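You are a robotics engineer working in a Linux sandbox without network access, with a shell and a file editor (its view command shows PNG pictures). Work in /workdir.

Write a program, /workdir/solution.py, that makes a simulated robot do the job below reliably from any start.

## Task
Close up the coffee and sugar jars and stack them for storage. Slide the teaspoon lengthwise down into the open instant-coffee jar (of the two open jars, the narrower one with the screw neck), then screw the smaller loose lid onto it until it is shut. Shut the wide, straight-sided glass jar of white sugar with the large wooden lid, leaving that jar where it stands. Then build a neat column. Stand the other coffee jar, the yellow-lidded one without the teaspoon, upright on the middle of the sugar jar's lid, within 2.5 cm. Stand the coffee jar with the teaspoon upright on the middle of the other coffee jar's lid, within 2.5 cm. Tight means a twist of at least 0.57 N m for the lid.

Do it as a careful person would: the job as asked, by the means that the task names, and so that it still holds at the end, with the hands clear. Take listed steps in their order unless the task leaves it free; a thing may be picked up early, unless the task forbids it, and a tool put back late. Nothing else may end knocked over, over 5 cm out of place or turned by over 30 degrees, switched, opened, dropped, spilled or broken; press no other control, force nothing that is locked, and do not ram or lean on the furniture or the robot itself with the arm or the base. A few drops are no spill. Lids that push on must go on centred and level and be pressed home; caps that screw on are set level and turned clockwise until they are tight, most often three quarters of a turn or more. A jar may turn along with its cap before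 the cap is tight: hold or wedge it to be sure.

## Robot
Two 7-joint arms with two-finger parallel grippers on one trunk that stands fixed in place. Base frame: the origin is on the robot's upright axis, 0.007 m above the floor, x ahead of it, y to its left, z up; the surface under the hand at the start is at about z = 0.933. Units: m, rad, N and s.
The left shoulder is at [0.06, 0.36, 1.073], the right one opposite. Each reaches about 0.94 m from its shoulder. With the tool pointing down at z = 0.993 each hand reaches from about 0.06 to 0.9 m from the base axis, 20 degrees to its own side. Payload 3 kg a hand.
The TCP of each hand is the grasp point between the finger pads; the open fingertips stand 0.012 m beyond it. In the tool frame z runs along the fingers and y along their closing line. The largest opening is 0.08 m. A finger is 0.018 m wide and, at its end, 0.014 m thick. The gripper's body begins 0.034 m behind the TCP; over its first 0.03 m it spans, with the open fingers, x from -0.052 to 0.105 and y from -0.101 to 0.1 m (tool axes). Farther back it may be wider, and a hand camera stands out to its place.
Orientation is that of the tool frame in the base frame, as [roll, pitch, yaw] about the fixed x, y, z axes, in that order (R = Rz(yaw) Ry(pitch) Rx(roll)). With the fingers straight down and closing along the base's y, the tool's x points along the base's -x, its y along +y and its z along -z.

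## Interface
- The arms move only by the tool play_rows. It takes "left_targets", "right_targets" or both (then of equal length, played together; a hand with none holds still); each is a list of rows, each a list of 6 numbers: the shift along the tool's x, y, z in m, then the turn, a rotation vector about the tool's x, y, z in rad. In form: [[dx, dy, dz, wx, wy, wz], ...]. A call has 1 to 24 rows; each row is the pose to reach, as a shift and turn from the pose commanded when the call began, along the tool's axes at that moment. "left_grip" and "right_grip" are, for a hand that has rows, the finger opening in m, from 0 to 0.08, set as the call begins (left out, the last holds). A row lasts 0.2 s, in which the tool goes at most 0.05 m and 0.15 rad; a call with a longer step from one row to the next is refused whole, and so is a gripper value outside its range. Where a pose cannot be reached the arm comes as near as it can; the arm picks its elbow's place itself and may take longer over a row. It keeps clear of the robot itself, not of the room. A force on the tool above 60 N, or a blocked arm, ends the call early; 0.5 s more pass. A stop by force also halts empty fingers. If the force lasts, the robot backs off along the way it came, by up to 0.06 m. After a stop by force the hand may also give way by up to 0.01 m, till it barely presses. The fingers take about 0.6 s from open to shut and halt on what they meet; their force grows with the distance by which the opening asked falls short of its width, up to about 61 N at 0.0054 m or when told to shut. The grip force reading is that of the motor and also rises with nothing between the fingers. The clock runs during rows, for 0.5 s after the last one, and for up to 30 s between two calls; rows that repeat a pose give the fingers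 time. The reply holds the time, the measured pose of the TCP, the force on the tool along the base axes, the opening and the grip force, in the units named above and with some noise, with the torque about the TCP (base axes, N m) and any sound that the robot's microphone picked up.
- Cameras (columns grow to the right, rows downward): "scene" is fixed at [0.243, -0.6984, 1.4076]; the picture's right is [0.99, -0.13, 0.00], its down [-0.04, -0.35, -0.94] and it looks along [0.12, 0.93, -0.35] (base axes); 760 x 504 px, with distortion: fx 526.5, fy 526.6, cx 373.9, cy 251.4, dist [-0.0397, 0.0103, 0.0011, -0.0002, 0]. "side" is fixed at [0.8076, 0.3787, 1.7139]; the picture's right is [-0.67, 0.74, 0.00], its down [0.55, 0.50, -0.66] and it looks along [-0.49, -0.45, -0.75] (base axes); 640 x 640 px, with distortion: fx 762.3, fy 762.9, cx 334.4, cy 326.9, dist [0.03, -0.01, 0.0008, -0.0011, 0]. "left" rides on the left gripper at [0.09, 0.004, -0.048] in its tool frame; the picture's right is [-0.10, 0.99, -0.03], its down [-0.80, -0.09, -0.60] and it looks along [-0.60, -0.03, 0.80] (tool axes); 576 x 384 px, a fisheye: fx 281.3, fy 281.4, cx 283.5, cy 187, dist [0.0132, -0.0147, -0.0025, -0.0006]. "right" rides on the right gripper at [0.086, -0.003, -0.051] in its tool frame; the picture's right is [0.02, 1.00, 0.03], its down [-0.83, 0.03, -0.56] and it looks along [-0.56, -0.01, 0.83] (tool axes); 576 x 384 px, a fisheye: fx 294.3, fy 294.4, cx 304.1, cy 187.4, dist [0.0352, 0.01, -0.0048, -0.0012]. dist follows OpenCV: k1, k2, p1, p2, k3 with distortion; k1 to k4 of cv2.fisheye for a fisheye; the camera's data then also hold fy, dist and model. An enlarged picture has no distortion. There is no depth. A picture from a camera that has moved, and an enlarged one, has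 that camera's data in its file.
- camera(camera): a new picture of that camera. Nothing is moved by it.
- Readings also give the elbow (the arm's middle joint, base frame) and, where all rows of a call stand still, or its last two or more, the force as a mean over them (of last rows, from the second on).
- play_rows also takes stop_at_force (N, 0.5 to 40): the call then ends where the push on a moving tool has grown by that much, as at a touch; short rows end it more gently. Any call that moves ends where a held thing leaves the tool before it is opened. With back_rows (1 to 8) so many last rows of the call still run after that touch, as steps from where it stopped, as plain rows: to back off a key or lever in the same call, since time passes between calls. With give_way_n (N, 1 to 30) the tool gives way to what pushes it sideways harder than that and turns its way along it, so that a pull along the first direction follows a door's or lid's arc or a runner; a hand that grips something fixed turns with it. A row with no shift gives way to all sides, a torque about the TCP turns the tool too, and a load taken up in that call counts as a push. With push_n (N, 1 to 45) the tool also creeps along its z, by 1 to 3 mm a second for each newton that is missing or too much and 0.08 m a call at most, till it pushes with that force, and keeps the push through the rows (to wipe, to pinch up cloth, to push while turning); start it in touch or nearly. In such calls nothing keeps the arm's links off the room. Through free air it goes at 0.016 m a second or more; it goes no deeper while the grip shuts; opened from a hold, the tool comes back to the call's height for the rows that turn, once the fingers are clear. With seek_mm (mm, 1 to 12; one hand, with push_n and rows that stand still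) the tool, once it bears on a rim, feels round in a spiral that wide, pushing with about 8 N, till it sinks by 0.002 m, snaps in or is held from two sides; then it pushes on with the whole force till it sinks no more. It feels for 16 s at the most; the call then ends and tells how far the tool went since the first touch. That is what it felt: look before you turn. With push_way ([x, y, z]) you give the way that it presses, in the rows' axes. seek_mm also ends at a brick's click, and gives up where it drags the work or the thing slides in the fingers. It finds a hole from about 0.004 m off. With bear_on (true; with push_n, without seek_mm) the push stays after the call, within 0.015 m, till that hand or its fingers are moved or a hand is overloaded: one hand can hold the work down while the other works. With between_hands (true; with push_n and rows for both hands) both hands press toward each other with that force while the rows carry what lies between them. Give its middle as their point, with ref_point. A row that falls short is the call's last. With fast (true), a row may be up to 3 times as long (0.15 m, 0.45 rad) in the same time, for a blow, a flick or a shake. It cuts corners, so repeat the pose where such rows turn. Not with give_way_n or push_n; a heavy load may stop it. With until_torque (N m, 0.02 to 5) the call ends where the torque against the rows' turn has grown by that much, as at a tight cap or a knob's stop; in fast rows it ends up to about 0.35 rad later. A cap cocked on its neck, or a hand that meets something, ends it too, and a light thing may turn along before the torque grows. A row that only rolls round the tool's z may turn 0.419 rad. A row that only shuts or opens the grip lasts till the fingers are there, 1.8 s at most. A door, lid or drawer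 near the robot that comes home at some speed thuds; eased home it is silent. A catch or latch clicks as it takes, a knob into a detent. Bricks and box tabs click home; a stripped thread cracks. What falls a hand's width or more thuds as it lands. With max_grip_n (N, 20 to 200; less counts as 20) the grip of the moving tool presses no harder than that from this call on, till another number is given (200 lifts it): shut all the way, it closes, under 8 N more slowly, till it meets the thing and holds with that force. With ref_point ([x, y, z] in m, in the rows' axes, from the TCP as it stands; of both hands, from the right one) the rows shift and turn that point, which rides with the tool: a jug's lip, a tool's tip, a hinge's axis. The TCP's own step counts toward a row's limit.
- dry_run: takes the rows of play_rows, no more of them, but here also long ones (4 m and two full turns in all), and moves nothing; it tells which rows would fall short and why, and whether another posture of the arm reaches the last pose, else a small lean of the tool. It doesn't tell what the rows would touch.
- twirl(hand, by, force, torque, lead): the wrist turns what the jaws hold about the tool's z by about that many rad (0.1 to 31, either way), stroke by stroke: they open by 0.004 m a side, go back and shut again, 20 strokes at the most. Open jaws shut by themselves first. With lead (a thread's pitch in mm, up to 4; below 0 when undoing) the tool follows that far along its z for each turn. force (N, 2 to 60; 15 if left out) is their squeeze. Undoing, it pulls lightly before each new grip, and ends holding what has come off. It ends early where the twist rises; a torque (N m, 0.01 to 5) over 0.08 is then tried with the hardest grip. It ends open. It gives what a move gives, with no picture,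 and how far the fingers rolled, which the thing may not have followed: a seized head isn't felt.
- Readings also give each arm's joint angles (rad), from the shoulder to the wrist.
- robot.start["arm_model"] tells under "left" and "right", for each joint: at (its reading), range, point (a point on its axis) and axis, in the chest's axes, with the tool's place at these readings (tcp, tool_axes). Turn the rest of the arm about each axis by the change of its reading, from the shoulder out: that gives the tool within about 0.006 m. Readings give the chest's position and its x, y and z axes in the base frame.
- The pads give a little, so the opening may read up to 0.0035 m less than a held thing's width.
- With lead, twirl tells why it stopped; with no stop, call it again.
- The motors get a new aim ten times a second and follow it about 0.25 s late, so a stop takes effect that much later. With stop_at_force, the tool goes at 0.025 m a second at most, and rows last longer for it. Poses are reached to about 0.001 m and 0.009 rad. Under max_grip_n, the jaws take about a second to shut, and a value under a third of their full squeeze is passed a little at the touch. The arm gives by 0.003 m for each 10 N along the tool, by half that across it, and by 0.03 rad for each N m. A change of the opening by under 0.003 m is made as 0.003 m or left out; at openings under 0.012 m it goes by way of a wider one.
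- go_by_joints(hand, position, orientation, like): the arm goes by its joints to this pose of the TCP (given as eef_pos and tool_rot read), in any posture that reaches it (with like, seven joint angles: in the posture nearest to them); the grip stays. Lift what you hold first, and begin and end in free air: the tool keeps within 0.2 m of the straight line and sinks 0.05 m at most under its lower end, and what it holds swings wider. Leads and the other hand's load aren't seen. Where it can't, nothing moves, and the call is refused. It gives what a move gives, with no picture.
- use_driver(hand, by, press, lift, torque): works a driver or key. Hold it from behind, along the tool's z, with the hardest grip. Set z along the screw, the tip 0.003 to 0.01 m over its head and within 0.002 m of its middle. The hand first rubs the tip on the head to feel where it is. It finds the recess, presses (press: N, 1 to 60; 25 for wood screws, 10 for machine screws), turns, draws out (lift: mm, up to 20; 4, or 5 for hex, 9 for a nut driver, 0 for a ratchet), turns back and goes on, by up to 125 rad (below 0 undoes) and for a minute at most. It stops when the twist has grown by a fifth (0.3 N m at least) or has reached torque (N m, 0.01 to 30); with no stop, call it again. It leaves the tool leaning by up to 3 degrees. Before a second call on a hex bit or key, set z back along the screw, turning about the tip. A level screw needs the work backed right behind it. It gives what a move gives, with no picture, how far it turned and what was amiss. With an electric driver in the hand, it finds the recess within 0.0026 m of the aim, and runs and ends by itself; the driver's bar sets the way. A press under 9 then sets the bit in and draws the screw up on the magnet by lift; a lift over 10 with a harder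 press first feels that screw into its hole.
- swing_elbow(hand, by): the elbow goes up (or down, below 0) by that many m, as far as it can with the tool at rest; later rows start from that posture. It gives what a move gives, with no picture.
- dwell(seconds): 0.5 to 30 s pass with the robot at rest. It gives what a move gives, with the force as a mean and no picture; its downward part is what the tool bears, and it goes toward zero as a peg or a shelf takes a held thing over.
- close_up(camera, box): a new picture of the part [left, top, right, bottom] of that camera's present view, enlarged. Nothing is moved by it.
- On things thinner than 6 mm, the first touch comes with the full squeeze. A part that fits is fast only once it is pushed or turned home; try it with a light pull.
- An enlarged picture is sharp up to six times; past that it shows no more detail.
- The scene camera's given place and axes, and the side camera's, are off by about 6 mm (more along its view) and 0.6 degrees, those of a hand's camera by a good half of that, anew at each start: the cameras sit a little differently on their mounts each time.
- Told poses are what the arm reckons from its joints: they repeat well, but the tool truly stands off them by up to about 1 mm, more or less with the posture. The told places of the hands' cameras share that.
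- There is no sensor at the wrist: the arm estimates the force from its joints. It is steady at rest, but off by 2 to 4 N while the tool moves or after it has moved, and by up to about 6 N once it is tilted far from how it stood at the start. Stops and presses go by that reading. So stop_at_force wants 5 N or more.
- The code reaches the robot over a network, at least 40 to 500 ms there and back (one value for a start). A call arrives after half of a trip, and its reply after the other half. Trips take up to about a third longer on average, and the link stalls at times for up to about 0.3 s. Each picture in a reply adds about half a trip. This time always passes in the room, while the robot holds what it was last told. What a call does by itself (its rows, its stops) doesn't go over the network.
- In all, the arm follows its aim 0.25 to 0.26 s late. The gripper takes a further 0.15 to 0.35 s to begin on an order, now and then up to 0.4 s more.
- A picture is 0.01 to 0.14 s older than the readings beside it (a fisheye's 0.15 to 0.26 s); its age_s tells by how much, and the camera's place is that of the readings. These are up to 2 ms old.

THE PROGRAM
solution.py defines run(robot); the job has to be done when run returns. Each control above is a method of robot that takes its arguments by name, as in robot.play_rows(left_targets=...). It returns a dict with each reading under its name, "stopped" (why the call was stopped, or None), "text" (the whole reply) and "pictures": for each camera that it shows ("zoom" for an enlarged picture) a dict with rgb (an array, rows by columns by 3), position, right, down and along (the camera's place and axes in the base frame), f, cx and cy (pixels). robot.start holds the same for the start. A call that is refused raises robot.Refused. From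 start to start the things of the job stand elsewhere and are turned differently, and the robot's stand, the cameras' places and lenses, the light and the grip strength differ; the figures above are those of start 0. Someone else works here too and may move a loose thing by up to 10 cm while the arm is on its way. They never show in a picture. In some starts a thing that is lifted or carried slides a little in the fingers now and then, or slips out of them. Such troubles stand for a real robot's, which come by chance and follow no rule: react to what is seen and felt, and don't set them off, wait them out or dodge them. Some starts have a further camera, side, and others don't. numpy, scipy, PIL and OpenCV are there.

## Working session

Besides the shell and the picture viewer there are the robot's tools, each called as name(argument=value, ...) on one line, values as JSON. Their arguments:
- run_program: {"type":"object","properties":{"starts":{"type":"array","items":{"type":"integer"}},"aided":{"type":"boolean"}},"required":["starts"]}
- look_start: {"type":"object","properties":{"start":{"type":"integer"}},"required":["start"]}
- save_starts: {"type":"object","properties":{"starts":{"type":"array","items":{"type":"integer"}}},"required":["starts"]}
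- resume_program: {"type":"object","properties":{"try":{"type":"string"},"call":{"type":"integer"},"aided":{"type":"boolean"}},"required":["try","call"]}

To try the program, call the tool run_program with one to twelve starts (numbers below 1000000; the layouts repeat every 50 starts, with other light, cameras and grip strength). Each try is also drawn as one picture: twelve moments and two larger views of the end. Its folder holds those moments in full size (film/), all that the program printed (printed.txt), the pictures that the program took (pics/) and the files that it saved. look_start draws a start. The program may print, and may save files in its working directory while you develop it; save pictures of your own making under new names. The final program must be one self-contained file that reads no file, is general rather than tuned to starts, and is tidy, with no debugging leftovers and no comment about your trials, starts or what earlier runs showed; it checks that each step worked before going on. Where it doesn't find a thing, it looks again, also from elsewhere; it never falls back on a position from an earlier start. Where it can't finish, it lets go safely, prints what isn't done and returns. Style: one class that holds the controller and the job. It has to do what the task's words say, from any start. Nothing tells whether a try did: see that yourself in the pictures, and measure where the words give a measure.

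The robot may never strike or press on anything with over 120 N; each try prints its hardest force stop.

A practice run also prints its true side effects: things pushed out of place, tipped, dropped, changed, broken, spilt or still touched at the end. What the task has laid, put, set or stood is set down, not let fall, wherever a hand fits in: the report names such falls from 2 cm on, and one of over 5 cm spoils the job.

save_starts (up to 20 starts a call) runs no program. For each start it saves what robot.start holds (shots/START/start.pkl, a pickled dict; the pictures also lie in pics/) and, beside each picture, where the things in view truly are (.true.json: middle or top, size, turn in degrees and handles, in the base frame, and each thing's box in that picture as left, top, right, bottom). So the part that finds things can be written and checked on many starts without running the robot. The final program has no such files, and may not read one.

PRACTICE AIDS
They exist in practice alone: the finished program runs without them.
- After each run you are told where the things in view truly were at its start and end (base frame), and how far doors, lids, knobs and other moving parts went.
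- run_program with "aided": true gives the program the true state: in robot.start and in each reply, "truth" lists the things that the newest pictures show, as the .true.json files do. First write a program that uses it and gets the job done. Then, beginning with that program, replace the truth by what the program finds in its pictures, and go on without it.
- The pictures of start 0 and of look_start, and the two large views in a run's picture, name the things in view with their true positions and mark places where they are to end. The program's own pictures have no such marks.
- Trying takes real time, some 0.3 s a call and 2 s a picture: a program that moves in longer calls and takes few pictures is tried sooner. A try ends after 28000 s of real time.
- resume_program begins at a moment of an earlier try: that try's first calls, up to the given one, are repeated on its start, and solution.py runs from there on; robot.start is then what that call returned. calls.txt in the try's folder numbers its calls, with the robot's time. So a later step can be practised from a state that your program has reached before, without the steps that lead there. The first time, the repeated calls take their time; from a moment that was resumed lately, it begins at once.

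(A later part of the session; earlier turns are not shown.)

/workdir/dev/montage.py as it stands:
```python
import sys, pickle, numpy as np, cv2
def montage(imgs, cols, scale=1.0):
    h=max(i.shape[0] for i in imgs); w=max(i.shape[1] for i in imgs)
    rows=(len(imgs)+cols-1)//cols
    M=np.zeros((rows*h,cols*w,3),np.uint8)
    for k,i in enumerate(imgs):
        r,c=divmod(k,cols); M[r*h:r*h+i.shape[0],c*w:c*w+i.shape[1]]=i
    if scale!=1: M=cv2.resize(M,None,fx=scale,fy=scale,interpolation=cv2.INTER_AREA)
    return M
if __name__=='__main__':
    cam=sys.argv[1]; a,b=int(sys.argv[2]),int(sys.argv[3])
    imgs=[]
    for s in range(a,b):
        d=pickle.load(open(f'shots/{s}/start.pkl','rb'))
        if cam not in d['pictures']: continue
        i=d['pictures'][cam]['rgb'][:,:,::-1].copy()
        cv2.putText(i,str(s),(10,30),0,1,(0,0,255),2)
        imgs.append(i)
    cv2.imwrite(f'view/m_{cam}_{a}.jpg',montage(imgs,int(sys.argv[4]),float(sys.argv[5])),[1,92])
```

```bash
cd /workdir && python3 - <<'EOF'
import json,pickle,glob
for s in range(40):
    d=pickle.load(open(f'/workdir/shots/{s}/start.pkl','rb'))
    th={}
    for f in glob.glob(f'/workdir/shots/{s}/pics/*.true.json'):
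        for t in json.load(open(f))['things']:
            if 'centre' in t: th[(t['name'],tuple(t['centre']))]=t
    print(s,len(d['pictures']),d['left_eef_pos'],d['right_eef_pos'],d['left_tool_rot'],'scene',d['pictures']['scene']['position'])
    print('    ',' | '.join(f"{t['name'][:5]} {t['centre'][0]:.2f},{t['centre'][1]:.2f} {t.get('size',[0])[0]}"+(f" y{t.get('yaw')} z{t.get('foot_top_z')}" if t['name']=='teaspoon' else '')+(f" TILT{t.get('tilt')}" if t.get('tilt') else '') for k,t in sorted(th.items())))
EOF
```

```text
0 4 [0.4316, 0.2214, 1.418] [0.471, -0.1165, 1.3539] [-3.142, 0.0, -3.141] scene [ 0.243  -0.6984  1.4076]
     coffe 0.37,0.17 0.08 | coffe 0.55,0.13 0.08 | glass 0.55,-0.05 0.1 | lid 0.33,-0.11 0.1 | lid 0.55,0.13 0.066 | teasp 0.36,-0.01 0.14 y153.0 z[0.933, 0.947]
1 4 [0.4589, 0.1567, 1.3849] [0.434, -0.2168, 1.4095] [-3.142, 0.0, 3.138] scene [-0.0744 -0.0079  1.5215]
     coffe 0.37,0.09 0.08 | coffe 0.54,-0.03 0.08 | glass 0.55,-0.23 0.1 | lid 0.32,-0.19 0.1 | lid 0.54,-0.03 0.066 | lid 0.56,0.15 0.066 | teasp 0.31,-0.09 0.14 y-22.0 z[0.937, 0.951]
2 4 [0.3212, 0.0986, 1.4327] [0.5163, -0.2533, 1.3323] [3.14, 0.001, -3.142] scene [0.8091 0.6019 1.3462]
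     coffe 0.31,0.10 0.08 | coffe 0.53,0.03 0.08 | glass 0.57,-0.12 0.1 | lid 0.34,-0.19 0.1 | lid 0.53,0.03 0.066 | sauce 0.59,-0.31 0.161 | spray 0.80,-0.46 0 | teasp 0.35,-0.03 0.14 y9.0 z[0.94, 0.954]
3 4 [0.4922, 0.2151, 1.3412] [0.5093, -0.0993, 1.3416] [-3.142, 0.001, -3.141] scene [0.1446 1.1329 1.5664]
     coffe 0.32,0.19 0.08 | coffe 0.71,0.20 0.08 | glass 0.55,-0.12 0.1 | lid 0.42,-0.19 0.1 | lid 0.59,0.20 0.066 | lid 0.71,0.20 0.066 | teasp 0.40,0.01 0.14 y131.0 z[0.944, 0.958]
4 4 [0.4762, 0.2016, 1.3511] [0.5619, -0.1696, 1.3229] [3.142, 0.0, 3.142] scene [0.2915 0.7276 1.4417]
     coffe 0.56,0.15 0.08 | coffe 0.69,0.06 0.08 | glass 0.67,-0.18 0.1 | lid 0.48,-0.16 0.1 | lid 0.65,0.23 0.066 | lid 0.69,0.06 0.066 | sauce 0.71,-0.33 0.146 | teasp 0.42,-0.02 0.14 y-155.0 z[0.933, 0.947]
5 4 [0.458, 0.1612, 1.3783] [0.4195, -0.2441, 1.3387] [3.14, 0.002, -3.141] scene [0.179  0.6725 1.4573]
     coffe 0.41,0.08 0.08 | coffe 0.54,-0.09 0.08 | glass 0.43,-0.17 0.1 | lid 0.29,-0.22 0.1 | lid 0.52,0.14 0.066 | lid 0.54,-0.09 0.066 | teasp 0.32,0.06 0.14 y-75.0 z[0.942, 0.956]
6 4 [0.3781, 0.159, 1.4313] [0.4544, -0.1715, 1.3584] [3.142, 0.0, 3.14] scene [-0.0758  0.0092  1.5189]
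     coffe 0.30,0.22 0.08 | coffe 0.49,0.04 0.08 | glass 0.45,-0.15 0.1 | lid 0.32,-0.16 0.1 | lid 0.49,0.04 0.066 | sauce 0.54,-0.31 0.146 | teasp 0.27,0.01 0.14 y105.0 z[0.947, 0.961]
7 4 [0.3825, 0.2981, 1.3901] [0.4048, -0.0701, 1.3876] [-3.141, 0.0, -3.14] scene [0.2983 0.8617 1.3433]
     coffe 0.35,0.17 0.08 | coffe 0.49,0.12 0.08 | glass 0.44,-0.09 0.1 | lid 0.28,-0.09 0.1 | lid 0.48,0.29 0.066 | lid 0.49,0.12 0.066 | teasp 0.25,0.28 0.14 y23.0 z[0.936, 0.95]
8 4 [0.4219, 0.2398, 1.4268] [0.4576, -0.1617, 1.3411] [3.141, 0.0, -3.142] scene [ 0.1538 -0.7464  1.3103]
     coffe 0.30,0.10 0.08 | coffe 0.51,0.04 0.08 | glass 0.56,-0.13 0.1 | lid 0.32,-0.12 0.1 | lid 0.51,0.04 0.066 | teasp 0.35,0.25 0.14 y11.0 z[0.937, 0.951]
9 4 [0.4893, 0.241, 1.3828] [0.4546, -0.1693, 1.335] [3.142, 0.0, 3.141] scene [ 0.0555 -0.606   1.3944]
     coffe 0.55,0.27 0.08 | coffe 0.72,0.02 0.08 | glass 0.63,-0.17 0.1 | lid 0.51,-0.17 0.1 | lid 0.72,0.02 0.066 | teasp 0.48,0.08 0.14 y71.0 z[0.946, 0.96]
10 4 [0.5084, 0.2658, 1.3436] [0.3739, -0.1698, 1.4267] [3.141, 0.0, -3.14] scene [0.8259 0.5867 1.3907]
     coffe 0.31,0.20 0.08 | coffe 0.49,-0.04 0.08 | glass 0.36,-0.27 0.1 | lid 0.25,-0.13 0.1 | lid 0.45,0.27 0.066 | lid 0.49,-0.04 0.066 | teasp 0.34,0.04 0.14 y138.0 z[0.93, 0.944]
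11 4 [0.4403, 0.2044, 1.3843] [0.386, -0.1406, 1.419] [3.141, 0.0, 3.142] scene [-0.133   0.8514  1.5028]
     coffe 0.61,0.17 0.08 | coffe 0.80,0.10 0.08 | glass 0.70,-0.26 0.1 | lid 0.60,-0.12 0.1 | lid 0.80,0.10 0.066 | teasp 0.54,-0.00 0.14 y-28.0 z[0.939, 0.954]
12 4 [0.4768, 0.3345, 1.4142] [0.3944, -0.1133, 1.409] [3.141, 0.002, 3.14] scene [ 0.0083 -0.658   1.3466]
     coffe 0.43,0.16 0.08 | coffe 0.56,0.13 0.08 | glass 0.50,-0.13 0.1 | lid 0.34,-0.10 0.1 | lid 0.50,0.28 0.066 | lid 0.56,0.13 0.066 | teasp 0.31,0.22 0.14 y46.0 z[0.95, 0.964]
13 4 [0.4545, 0.1686, 1.3571] [0.4293, -0.2257, 1.4158] [3.142, 0.0, -3.141] scene [ 0.5967 -0.8519  1.4411]
     coffe 0.64,0.04 0.08 | coffe 0.69,-0.08 0.08 | glass 0.73,-0.23 0.1 | lid 0.52,-0.24 0.1 | lid 0.69,-0.08 0.066 | teasp 0.49,0.13 0.14 y-141.0 z[0.94, 0.954]
14 4 [0.4411, 0.2019, 1.4235] [0.5177, -0.2278, 1.3254] [-3.141, 0.002, -3.14] scene [0.2673 0.8143 1.3044]
     coffe 0.39,0.20 0.08 | coffe 0.55,0.03 0.08 | glass 0.53,-0.14 0.1 | lid 0.32,-0.17 0.1 | lid 0.55,0.03 0.066 | sauce 0.52,-0.33 0.158 | spray 0.76,-0.46 0 | teasp 0.29,0.05 0.14 y-140.0 z[0.934, 0.948]
15 4 [0.4739, 0.1053, 1.365] [0.4312, -0.222, 1.3698] [3.142, -0.002, -3.142] scene [ 0.0036 -0.7079  1.4443]
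     coffe 0.35,0.10 0.08 | coffe 0.56,-0.05 0.08 | glass 0.47,-0.22 0.1 | lid 0.31,-0.19 0.1 | lid 0.55,0.16 0.066 | lid 0.56,-0.05 0.066 | teasp 0.35,-0.03 0.14 y-40.0 z[0.933, 0.947]
16 4 [0.3924, 0.1208, 1.4133] [0.5643, -0.2214, 1.3392] [3.142, 0.0, -3.141] scene [0.1975 1.0644 1.4987]
     coffe 0.27,0.13 0.08 | coffe 0.55,0.08 0.08 | glass 0.44,-0.29 0.1 | lid 0.31,-0.17 0.1 | lid 0.55,0.08 0.066 | sauce 0.64,-0.37 0.161 | spray 0.79,-0.42 0 | teasp 0.36,-0.00 0.14 y-127.0 z[0.931, 0.945]
17 4 [0.4496, 0.1816, 1.3989] [0.4451, -0.1929, 1.4012] [3.141, 0.0, -3.141] scene [-0.0048 -0.6596  1.359 ]
     coffe 0.35,0.25 0.08 | coffe 0.58,0.00 0.08 | glass 0.54,-0.14 0.1 | lid 0.33,-0.17 0.1 | lid 0.58,0.00 0.066 | teasp 0.32,0.01 0.14 y130.0 z[0.935, 0.95]
18 4 [0.5356, 0.3369, 1.3496] [0.3349, -0.0246, 1.4266] [3.14, 0.0, 3.142] scene [-8.3700e-02  8.0000e-04  1.5049e+00]
     badly 0.60,0.52 0 | coffe 0.22,0.18 0.08 | coffe 0.51,0.16 0.08 | glass 0.42,-0.01 0.1 | lid 0.30,-0.10 0.1 | lid 0.47,0.30 0.066 | lid 0.51,0.16 0.066 | teasp 0.26,0.00 0.14 y-8.0 z[0.937, 0.951]
19 4 [0.3867, 0.1383, 1.4224] [0.4302, -0.2232, 1.3864] [-3.141, 0.0, 3.142] scene [ 0.0107 -0.8362  1.4601]
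     coffe 0.31,0.20 0.08 | coffe 0.49,-0.04 0.08 | glass 0.34,-0.33 0.1 | lid 0.28,-0.19 0.1 | lid 0.49,-0.04 0.066 | spray 0.72,-0.49 0 | teasp 0.22,0.05 0.14 y-108.0 z[0.943, 0.957]
20 4 [0.3986, 0.0983, 1.3882] [0.5151, -0.2603, 1.3642] [-3.142, 0.0, 3.141] scene [-0.0745 -0.0178  1.5142]
     coffe 0.31,0.11 0.08 | coffe 0.54,-0.02 0.08 | glass 0.34,-0.37 0.1 | lid 0.28,-0.16 0.1 | lid 0.54,-0.02 0.066 | sauce 0.52,-0.33 0.146 | spray 0.69,-0.52 0 | teasp 0.24,-0.02 0.14 y61.0 z[0.934, 0.948]
21 4 [0.4401, 0.2046, 1.4001] [0.4664, -0.1354, 1.3879] [-3.141, 0.0, -3.141] scene [-0.0271  0.6619  1.3288]
     coffe 0.43,0.16 0.08 | coffe 0.72,0.04 0.08 | glass 0.60,-0.02 0.1 | lid 0.46,-0.14 0.1 | lid 0.72,0.04 0.066 | teasp 0.40,-0.01 0.14 y133.0 z[0.947, 0.961]
22 4 [0.4657, 0.2908, 1.3768] [0.3955, -0.1088, 1.3909] [3.142, 0.0, 3.141] scene [0.098  0.7344 1.4933]
     coffe 0.40,0.24 0.08 | coffe 0.53,0.00 0.08 | glass 0.48,-0.14 0.1 | lid 0.34,-0.18 0.1 | lid 0.53,0.00 0.066 | lid 0.55,0.22 0.066 | teasp 0.31,0.15 0.14 y-13.0 z[0.949, 0.963]
23 4 [0.3831, 0.3524, 1.3257] [0.3988, -0.0977, 1.3843] [-3.142, -0.002, -3.142] scene [-0.1571  0.7764  1.4083]
     coffe 0.29,0.33 0.08 | coffe 0.47,0.05 0.08 | glass 0.51,-0.11 0.1 | lid 0.30,-0.12 0.1 | lid 0.47,0.05 0.066 | lid 0.48,0.27 0.066 | teasp 0.26,0.17 0.14 y-70.0 z[0.935, 0.949]
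24 4 [0.4447, 0.1953, 1.3622] [0.5422, -0.2671, 1.3663] [3.141, 0.002, 3.142] scene [0.3463 0.7318 1.3284]
     coffe 0.61,0.11 0.08 | coffe 0.79,-0.03 0.08 | glass 0.65,-0.12 0.1 | lid 0.50,-0.16 0.1 | lid 0.79,-0.03 0.066 | teasp 0.48,0.12 0.14 y-56.0 z[0.931, 0.945]
25 4 [0.4853, 0.2318, 1.382] [0.3847, -0.1438, 1.4293] [-3.14, 0.002, -3.142] scene [ 0.1169 -0.7036  1.4849]
     coffe 0.38,0.18 0.08 | coffe 0.53,0.10 0.08 | glass 0.53,-0.15 0.1 | lid 0.30,-0.12 0.1 | lid 0.52,0.26 0.066 | lid 0.53,0.10 0.066 | teasp 0.28,0.11 0.14 y91.0 z[0.932, 0.946]
26 4 [0.3945, 0.1138, 1.4104] [0.4471, -0.188, 1.4144] [3.141, 0.0, 3.142] scene [0.6321 0.6387 1.4504]
     coffe 0.42,0.17 0.08 | coffe 0.53,-0.01 0.08 | glass 0.37,-0.37 0.1 | lid 0.31,-0.20 0.1 | lid 0.53,-0.01 0.066 | teasp 0.32,0.10 0.14 y77.0 z[0.931, 0.945]
27 4 [0.5402, 0.276, 1.3324] [0.4817, -0.2163, 1.3725] [-3.142, 0.0, -3.141] scene [0.0701 0.817  1.3953]
     badly 0.61,0.41 0 | coffe 0.33,0.12 0.08 | coffe 0.49,0.10 0.08 | glass 0.45,-0.20 0.1 | lid 0.28,-0.19 0.1 | lid 0.48,0.20 0.066 | lid 0.49,0.10 0.066 | spray 0.72,-0.48 0 | teasp 0.21,0.15 0.14 y126.0 z[0.941, 0.956]
28 4 [0.516, 0.2756, 1.3503] [0.5054, -0.2606, 1.3755] [-3.142, 0.002, -3.138] scene [-0.0816 -0.0134  1.5097]
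     badly 0.65,0.44 0 | coffe 0.27,0.08 0.08 | coffe 0.58,0.03 0.08 | glass 0.47,-0.12 0.1 | lid 0.33,-0.16 0.1 | lid 0.50,0.21 0.066 | lid 0.58,0.03 0.066 | sauce 0.62,-0.28 0.142 | spray 0.79,-0.44 0 | teasp 0.42,0.11 0.14 y-131.0 z[0.944, 0.958]
29 4 [0.4447, 0.1947, 1.3825] [0.3959, -0.1084, 1.3892] [-3.142, 0.0, 3.141] scene [ 0.1677 -0.6721  1.4972]
     coffe 0.27,0.12 0.08 | coffe 0.55,0.09 0.08 | glass 0.50,-0.10 0.1 | lid 0.33,-0.10 0.1 | lid 0.52,0.29 0.066 | lid 0.55,0.09 0.066 | teasp 0.30,0.03 0.14 y-8.0 z[0.944, 0.959]
30 4 [0.4767, 0.2161, 1.387] [0.3882, -0.1334, 1.41] [3.141, 0.0, -3.14] scene [ 0.1654 -0.8257  1.5219]
     coffe 0.38,0.17 0.08 | coffe 0.57,0.09 0.08 | glass 0.45,-0.29 0.1 | lid 0.36,-0.13 0.1 | lid 0.53,0.26 0.066 | lid 0.57,0.09 0.066 | teasp 0.30,0.01 0.14 y64.0 z[0.937, 0.951]
31 4 [0.3831, 0.1475, 1.4186] [0.4358, -0.2122, 1.4222] [3.141, 0.0, 3.141] scene [0.0647 1.0476 1.5441]
     coffe 0.42,0.16 0.08 | coffe 0.56,0.01 0.08 | glass 0.53,-0.14 0.1 | lid 0.30,-0.17 0.1 | lid 0.56,0.01 0.066 | teasp 0.40,0.03 0.14 y-118.0 z[0.944, 0.958]
32 4 [0.5099, 0.2671, 1.3407] [0.4373, -0.2106, 1.4156] [3.142, 0.0, -3.142] scene [0.0679 0.7195 1.4788]
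     coffe 0.49,0.11 0.08 | coffe 0.59,-0.01 0.08 | glass 0.58,-0.14 0.1 | lid 0.35,-0.15 0.1 | lid 0.56,0.24 0.066 | lid 0.59,-0.01 0.066 | teasp 0.36,0.02 0.14 y106.0 z[0.93, 0.945]
33 4 [0.4365, 0.2126, 1.4095] [0.5211, -0.1852, 1.3264] [-3.142, 0.0, 3.142] scene [0.7823 0.6818 1.4964]
     coffe 0.45,0.23 0.08 | coffe 0.56,0.07 0.08 | glass 0.53,-0.14 0.1 | lid 0.33,-0.13 0.1 | lid 0.56,0.07 0.066 | sauce 0.56,-0.29 0.145 | spray 0.73,-0.48 0 | teasp 0.29,0.07 0.14 y179.0 z[0.931, 0.945]
34 4 [0.4311, 0.2224, 1.3892] [0.4577, -0.1616, 1.387] [-3.141, 0.0, 3.142] scene [ 0.2893 -0.7945  1.3256]
     coffe 0.41,0.06 0.08 | coffe 0.56,0.05 0.08 | glass 0.55,-0.18 0.1 | lid 0.37,-0.16 0.1 | lid 0.56,0.05 0.066 | teasp 0.30,0.19 0.14 y-72.0 z[0.937, 0.951]
35 4 [0.4715, 0.1149, 1.373] [0.3753, -0.3543, 1.3976] [3.14, 0.0, -3.14] scene [0.761  0.5842 1.3194]
     coffe 0.30,0.10 0.08 | coffe 0.54,-0.16 0.08 | glass 0.34,-0.39 0.1 | lid 0.31,-0.22 0.1 | lid 0.54,-0.16 0.066 | lid 0.54,0.13 0.066 | teasp 0.37,-0.05 0.14 y47.0 z[0.932, 0.946]
36 4 [0.3802, 0.1549, 1.4288] [0.5342, -0.3083, 1.3738] [3.142, 0.0, 3.141] scene [-0.0815 -0.0019  1.5082]
     coffe 0.27,0.02 0.08 | coffe 0.50,-0.04 0.08 | glass 0.36,-0.26 0.1 | lid 0.28,-0.11 0.1 | lid 0.50,-0.04 0.066 | sauce 0.56,-0.32 0.158 | spray 0.71,-0.47 0.111 TILT1 | spray 0.70,-0.43 0 | teasp 0.22,0.20 0.14 y113.0 z[0.94, 0.955]
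37 4 [0.4766, 0.2901, 1.3775] [0.4574, -0.1624, 1.373] [3.141, 0.0, 3.141] scene [-0.0811 -0.0034  1.5089]
     coffe 0.36,0.15 0.08 | coffe 0.50,0.10 0.08 | glass 0.46,-0.12 0.1 | lid 0.27,-0.18 0.1 | lid 0.47,0.21 0.066 | lid 0.50,0.10 0.066 | spray 0.71,-0.48 0 | teasp 0.23,0.10 0.14 y-159.0 z[0.947, 0.961]
38 4 [0.4125, 0.2562, 1.4394] [0.3238, -0.0879, 1.4289] [3.142, 0.0, -3.14] scene [-0.0039 -1.0536  1.421 ]
     coffe 0.36,0.27 0.08 | coffe 0.56,-0.01 0.08 | glass 0.54,-0.17 0.1 | lid 0.34,-0.19 0.1 | lid 0.56,-0.01 0.066 | teasp 0.34,0.05 0.14 y132.0 z[0.946, 0.961]
39 4 [0.3241, 0.0907, 1.4321] [0.395, -0.2814, 1.4044] [3.141, -0.002, -3.138] scene [ 0.1863 -0.8878  1.3182]
     coffe 0.40,0.16 0.08 | coffe 0.58,-0.05 0.08 | glass 0.40,-0.33 0.1 | lid 0.32,-0.20 0.1 | lid 0.58,-0.05 0.066 | teasp 0.32,-0.07 0.14 y-142.0 z[0.941, 0.955]
```

View /workdir/view/m_left_0.jpg

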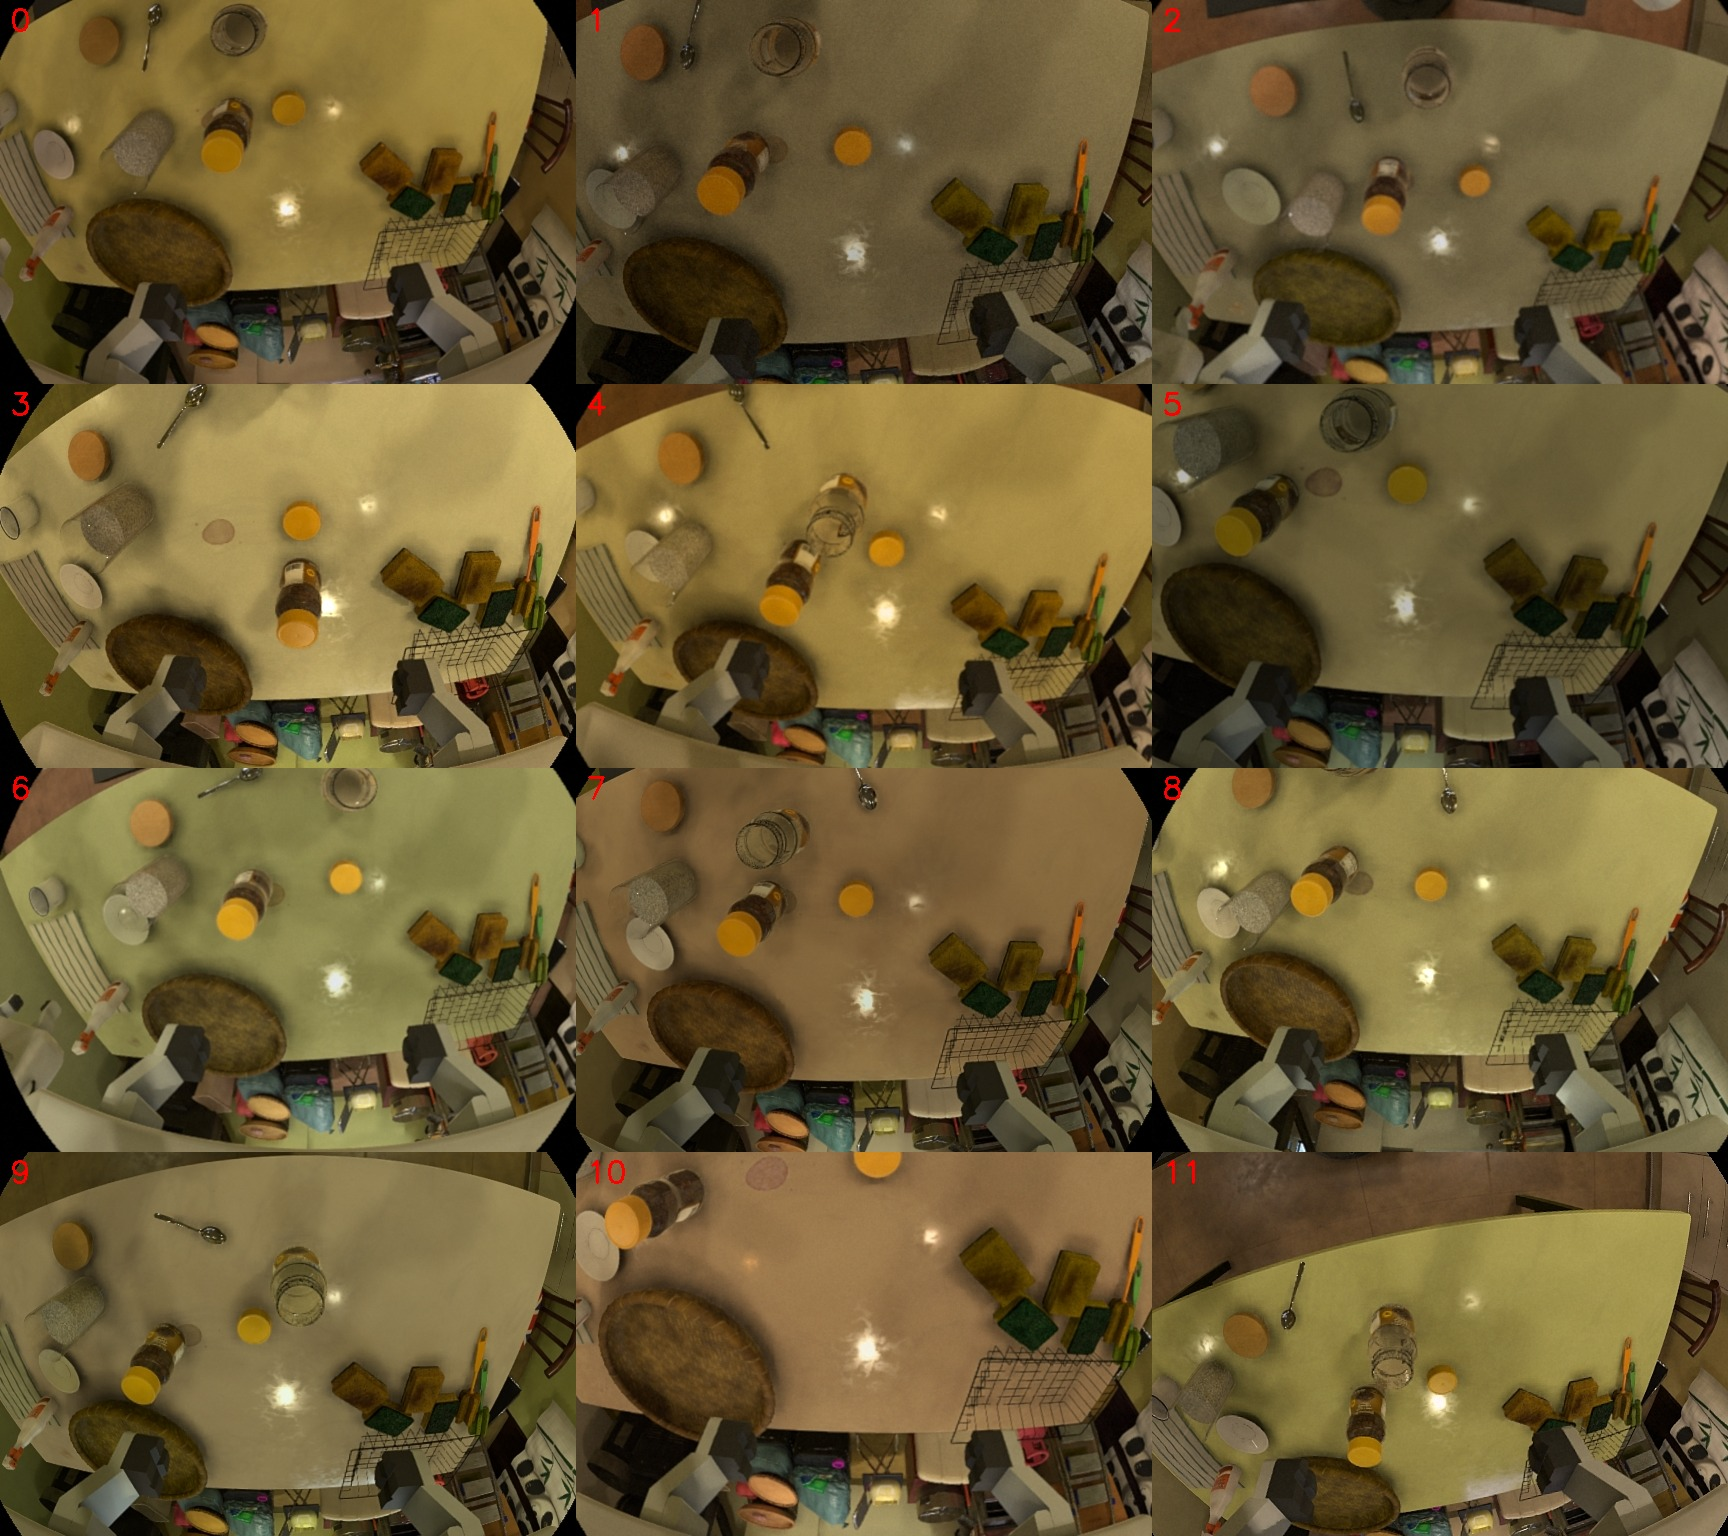

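```bash
cd /workdir && cat > dev/base.py <<'EOF'
import numpy as np, cv2, pickle, json
from scipy.spatial.transform import Rotation as Rot

def project(pic, P):
    P=np.asarray(P,float)
    d=P-np.asarray(pic['position'])
    x,y,z=d@np.asarray(pic['right']),d@np.asarray(pic['down']),d@np.asarray(pic['along'])
    k=pic.get('dist'); fy=pic.get('fy',pic['f'])
    if pic.get('model')=='fisheye':
        r=np.hypot(x,y)+1e-12; t=np.arctan2(r,z); t2=t*t
        s=t*(1+t2*(k[0]+t2*(k[1]+t2*(k[2]+t2*k[3]))))/r
        u,v=x*s,y*s
    else:
        u,v=x/z,y/z
        if k is not None and len(k)==5:
            r2=u*u+v*v; s=1+r2*(k[0]+r2*(k[1]+r2*k[4]))
            u,v=u*s+2*k[2]*u*v+k[3]*(r2+2*u*u), v*s+k[2]*(r2+2*v*v)+2*k[3]*u*v
    return np.stack([pic['f']*u+pic['cx'],fy*v+pic['cy']],-1)

def frame(z,y):
    z=np.asarray(z,float); z=z/np.linalg.norm(z); y=np.asarray(y,float); y=y-z*(y@z); y/=np.linalg.norm(y)
    return np.stack([np.cross(y,z),y,z],1)

class B:
    def __init__(s,robot):
        s.r=robot; s.st=dict(robot.start); s.n=0
    def upd(s,rep):
        s.st.update(rep); return rep
    def pose(s,h):
        return np.array(s.st[h+'_eef_pos']),Rot.from_euler('xyz',s.st[h+'_tool_rot']).as_matrix()
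    def rows(s,h,p,R,n):
        p0,R0=s.pose(h)
        d=R0.T@(np.asarray(p)-p0); w=Rot.from_matrix(R0.T@R).as_rotvec()
        return [list(map(float,np.r_[d,w]*(i+1)/n)) for i in range(n)]
    def move(s,h,p,R=None,step=0.04,grip=None,**kw):
        while True:
            p0,R0=s.pose(h)
            if R is None: R=R0
            n=int(max(np.linalg.norm(np.asarray(p)-p0)/step,Rot.from_matrix(R0.T@R).magnitude()/0.14))+1
            a={h+'_targets':s.rows(h,p,R,n)[:24]}
            if grip is not None: a[h+'_grip']=grip
            rep=s.upd(s.r.play_rows(**a,**kw))
            if n<=24 or rep['stopped']: return rep
    def snap(s,cam,name=None):
        rep=s.r.camera(camera=cam); p=rep['pictures'][cam]
        if name: s.save(name,p,rep)
        return p
    def save(s,name,p,rep):
        pickle.dump({'pic':p,'truth':rep.get('truth'),'st':{k:v for k,v in s.st.items() if k not in('pictures','text')}},open(name+'.pkl','wb'))
    def zoom(s,cam,pic,P,rad,name):
        c=project(pic,P); r=rad*pic['f']/np.linalg.norm(np.asarray(P)-pic['position'])
        H,W=pic['rgb'].shape[:2]
        box=[int(max(0,c[0]-r)),int(max(0,c[1]-r)),int(min(W,c[0]+r)),int(min(H,c[1]+r))]
        rep=s.r.close_up(camera=cam,box=box); p=rep['pictures']['zoom']
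        print(name,box,{k:(v if k!='rgb' else v.shape) for k,v in p.items()})
        s.save(name,p,rep); return p
EOF
cat > dev/p1.py <<'EOF'
def run(robot):
    b=B(robot)
    print(robot.start.get('truth'))
    print([a for a in dir(robot) if not a.startswith('_')])
    sc=robot.start['pictures']['scene']
    b.zoom('scene',sc,[0.372,0.174,1.014],0.1,'jar')
    b.zoom('scene',sc,[0.33,-0.113,0.945],0.07,'wood')
    b.zoom('scene',sc,[0.359,-0.008,0.94],0.08,'spoon')
    b.zoom('scene',sc,[0.551,-0.052,1.015],0.11,'sugar')
    rep=b.move('right',[0.33,-0.2,1.33],frame([0,0,-1],[0.17,1,0]))
    print(rep['text']); print(list(rep), list(rep['pictures']))
    b.zoom('scene',sc,[0.33,-0.2,1.37],0.12,'hand1')
    rep=b.move('right',[0.33,-0.2,1.33],frame([0,0,-1],[1,-0.17,0]))
    print(rep['text'])
    b.zoom('scene',sc,[0.33,-0.2,1.37],0.12,'hand2')
    rep=b.move('right',[0.33,-0.2,1.33],frame([0,0,-1],[1,-0.17,0]),grip=0.0)
    print(rep['text'])
    b.zoom('scene',sc,[0.33,-0.2,1.37],0.12,'hand3')
    print(robot.dry_run(right_targets=[[0,0.6,0,0,0,0]]))
    print(robot.camera(camera='right')['text'])
EOF
cat dev/base.py dev/p1.py > solution.py
```

```text
(no output)
```

run_program(starts=[0], aided=true)

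```text
start 0: the program ran to its end; ended at 8 s after 12 calls; force stops 0; side effects: none; picture: runs/003_start0/film.png
truly, at the start (base frame, m): teaspoon middle [0.359, -0.008, 0.94], turned 153.0 degrees; coffee jar top [0.372, 0.174, 0.937], turned -62.0 degrees; coffee jar middle [0.372, 0.174, 1.014], turned -62.0 degrees; glass storage jar middle [0.551, -0.052, 1.015], turned -87.0 degrees; coffee jar middle [0.546, 0.127, 1.014], turned -154.0 degrees; lid middle [0.33, -0.113, 0.945], turned -89.0 degrees; lid middle [0.546, 0.127, 1.086], turned -154.0 degrees
truly, at the end (base frame, m): teaspoon middle [0.359, -0.008, 0.94], turned 153.0 degrees; coffee jar top [0.372, 0.174, 0.937], turned -62.0 degrees; coffee jar middle [0.372, 0.174, 1.014], turned -62.0 degrees; glass storage jar middle [0.551, -0.052, 1.015], turned -87.0 degrees; coffee jar middle [0.546, 0.127, 1.014], turned -154.0 degrees; lid middle [0.33, -0.113, 0.945], turned -89.0 degrees; lid middle [0.546, 0.127, 1.086], turned -154.0 degrees
rray([ 0.118 ,  0.9297, -0.3488]), 'f': 1168.1, 'cx': 324.4, 'cy': 565.2, 'age_s': 0.024, 'rgb': (505, 760, 3)}
t: 7.6
left_eef_pos: [0.4316, 0.2215, 1.4179]
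left_tool_rot: [-3.142, 0.0, -3.141]
left_contact_force: [-0.8, 0.4, 0.3]
left_torque: [0.02, 0.02, 0.02]
left_finger_gap: 0.0799
left_finger_force: 0.0
left_joint angles: [0.157, -0.298, 0.143, 1.464, 0.045, 1.972, 0.312]
left_elbow: [0.0428, 0.351, 1.3989]
right_eef_pos: [0.3303, -0.2, 1.3296]
right_tool_rot: [-3.138, 0.0, 1.402]
right_contact_force: [-1.9, 0.1, 3.0]
right_torque: [-0.08, -0.19, 0.07]
right_finger_gap: 0.0
right_finger_force: 46.0
right_joint angles: [-0.178, -0.757, 0.384, 2.004, 0.272, 1.852, 1.923]
right_elbow: [-0.0941, -0.301, 1.3551]
right joints allow a turn about the tool's z of: [2.443, -6.283]
chest position: [-0.0001, -0.0002, 1.073]
chest axes: [[1.0, 0.0, 0.0], [0.0, 1.0, 0.0], [0.0, 0.0, 1.0]]
hand3 [274, 0, 523, 224] {'position': array([ 0.243 , -0.6984,  1.4076]), 'right': array([ 0.992, -0.126,  0.   ]), 'down': array([-0.0439, -0.346 , -0.9372]), 'along': array([ 0.118 ,  0.9297, -0.3488]), 'f': 1168.1, 'cx': 324.4, 'cy': 565.2, 'age_s': 0.053, 'rgb': (505, 760, 3)}
{'stopped': None, 'text': 'right hand would fall short: row 1 (row 1: the arm is stretched; short by 0.234 m and 0.0 rad; no clear posture reaches the last pose from here)', 'right hand would fall short': 'row 1 (row 1: the arm is stretched; short by 0.234 m and 0.0 rad; no clear posture reaches the last pose from here)', 'truth': [{'name': 'teaspoon', 'centre': [0.359, -0.008, 0.94], 'size': [0.14, 0.029, 0.014], 'yaw': 153.0, 'tilt': 0, 'foot_top_z': [0.933, 0.947], 'handles': [[0.376, -0.017, 0.94]]}, {'name': 'coffee jar', 'top': [0.372, 0.174, 0.937], 'size': [0.055, 0.055], 'yaw': -62.0}, {'name': 'coffee jar', 'centre': [0.372, 0.174, 1.014], 'size': [0.08, 0.08, 0.163], 'yaw': -62.0, 'tilt': 0, 'foot_top_z': [0.933, 1.096]}, {'name': 'glass storage jar', 'centre':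 [0.551, -0.052, 1.015], 'size': [0.1, 0.1, 0.164], 'yaw': -87.0, 'tilt': 0, 'foot_top_z': [0.933, 1.097]}, {'name': 'coffee jar', 'centre': [0.546, 0.127, 1.014], 'size': [0.08, 0.08, 0.163], 'yaw': -154.0, 'tilt': 0, 'foot_top_z': [0.933, 1.096]}, {'name': 'lid', 'centre': [0.33, -0.113, 0.945], 'size': [0.1, 0.1, 0.025], 'yaw': -89.0, 'tilt': 0, 'foot_top_z': [0.933, 0.958]}, {'name': 'lid', 'centre': [0.546, 0.127, 1.086], 'size': [0.066, 0.065, 0.026], 'yaw': -154.0, 'tilt': 0, 'foot_top_z': [1.073, 1.099]}], 'pictures': {}}
taken
```

```bash
cd /workdir && ls -R runs/003_start0 && cat runs/003_start0/calls.txt && cut -c1-330 runs/003_start0/printed.txt | sed -n 2,32p; python3 - <<'EOF'
import sys; sys.path.insert(0,'/workdir/dev')
from montage import *
ims=[pickle.load(open(f'/workdir/runs/003_start0/{n}.pkl','rb'))['pic']['rgb'][:,:,::-1] for n in ['jar','wood','spoon','sugar','hand1','hand2']]
cv2.imwrite('/workdir/view/a.jpg',montage(ims,2),[1,92])
EOF
```

```text
runs/003_start0:
calls.txt
film
film.png
hand1.pkl
hand2.pkl
hand3.pkl
jar.pkl
pics
printed.txt
solution.py
spoon.pkl
sugar.pkl
wood.pkl

runs/003_start0/film:
00_0s.png
01_0s.png
02_0s.png
03_6s.png
04_6s.png
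05_6s.png
06_6s.png
07_6s.png
08_6s.png
09_8s.png
10_8s.png
11_8s.png

runs/003_start0/pics:
000_left.json
000_left.png
000_right.json
000_right.png
000_scene.json
000_scene.png
000_side.json
000_side.png
001_zoom.json
001_zoom.png
002_zoom.json
002_zoom.png
003_zoom.json
003_zoom.png
004_zoom.json
004_zoom.png
006_zoom.json
006_zoom.png
009_zoom.json
009_zoom.png
011_zoom.json
011_zoom.png
013_right.json
013_right.png
1 0.1 s close_up
2 0.4 s close_up
3 0.6 s close_up
4 0.8 s close_up
5 2.5 s play_rows
6 2.7 s close_up
7 6.0 s play_rows
8 6.1 s close_up
9 7.6 s play_rows
10 7.8 s close_up
11 8.0 s dry_run
12 8.1 s camera
['Refused', 'start']
jar [329, 230, 438, 339] {'position': array([ 0.243 , -0.6984,  1.4076]), 'right': array([ 0.992, -0.126,  0.   ]), 'down': array([-0.0439, -0.346 , -0.9372]), 'along': array([ 0.118 ,  0.9297, -0.3488]), 'f': 2435.2, 'cx': 335.4, 'cy': 99.1, 'age_s': 0.047, 'rgb': (505, 760, 3)}
wood [334, 368, 432, 467] {'position': array([ 0.243 , -0.6984,  1.4076]), 'right': array([ 0.992, -0.126,  0.   ]), 'down': array([-0.0439, -0.346 , -0.9372]), 'along': array([ 0.118 ,  0.9297, -0.3488]), 'f': 2656.2, 'cx': 333.4, 'cy': -589.0, 'age_s': 0.029, 'rgb': (505, 760, 3)}
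spoon [341, 326, 441, 426] {'position': array([ 0.243 , -0.6984,  1.4076]), 'right': array([ 0.992, -0.126,  0.   ]), 'down': array([-0.0439, -0.346 , -0.9372]), 'along': array([ 0.118 ,  0.9297, -0.3488]), 'f': 2640.6, 'cx': 293.7, 'cy': -374.4, 'age_s': 0.048, 'rgb': (505, 760, 3)}
sugar [454, 269, 596, 410] {'position': array([ 0.243 , -0.6984,  1.4076]), 'right': array([ 0.992, -0.126,  0.   ]), 'down': array([-0.0439, -0.346 , -0.9372]), 'along': array([ 0.118 ,  0.9297, -0.3488]), 'f': 1865.9, 'cx': -159.6, 'cy': -62.4, 'age_s': 0.034, 'rgb': (505, 760, 3)}
t: 2.5
left_eef_pos: [0.4319, 0.2216, 1.4178]
left_tool_rot: [-3.142, -0.002, -3.141]
left_contact_force: [-0.2, -0.1, -0.2]
left_torque: [0.01, -0.07, -0.02]
left_finger_gap: 0.0799
left_finger_force: 0.1
left_joint angles: [0.157, -0.298, 0.143, 1.464, 0.045, 1.972, 0.312]
left_elbow: [0.044, 0.3511, 1.399]
right_eef_pos: [0.3297, -0.1994, 1.3295]
right_tool_rot: [3.142, 0.003, 2.971]
right_contact_force: [1.4, 0.7, 1.5]
right_torque: [-0.11, 0.23, 0.14]
right_finger_gap: 0.0799
right_finger_force: 0.1
right_joint angles: [0.375, -0.675, 0.094, 2.021, 0.058, 1.791, 0.632]
right_elbow: [-0.067, -0.402, 1.3709]
right joints allow a turn about the tool's z of: [3.491, -5.76]
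chest position: [0.0001, 0.0, 1.073]
chest axes: [[1.0, 0.0, -0.0002], [0.0, 1.0, -0.0002], [0.0002, 0.0002, 1.0]]
['stopped', 'text', 't', 'left_eef_pos', 'left_tool_rot', 'left_contact_force', 'left_torque', 'left_finger_gap', 'left_finger_force', 'left_joint angles', 'left_elbow', 'right_eef_pos', 'right_tool_rot', 'right_contact_force', 'right_torque', 'right_finger_gap', 'right_finger_force', 'right_joint angles', 'right_elbow', "right 
hand1 [274, 0, 523, 224] {'position': array([ 0.243 , -0.6984,  1.4076]), 'right': array([ 0.992, -0.126,  0.   ]), 'down': array([-0.0439, -0.346 , -0.9372]), 'along': array([ 0.118 ,  0.9297, -0.3488]), 'f': 1168.1, 'cx': 324.4, 'cy': 565.2, 'age_s': 0.052, 'rgb': (505, 760, 3)}
t: 6.0
left_eef_pos: [0.4315, 0.2219, 1.4179]
left_tool_rot: [-3.142, 0.0, -3.141]
left_contact_force: [-1.0, 0.6, 0.0]
```

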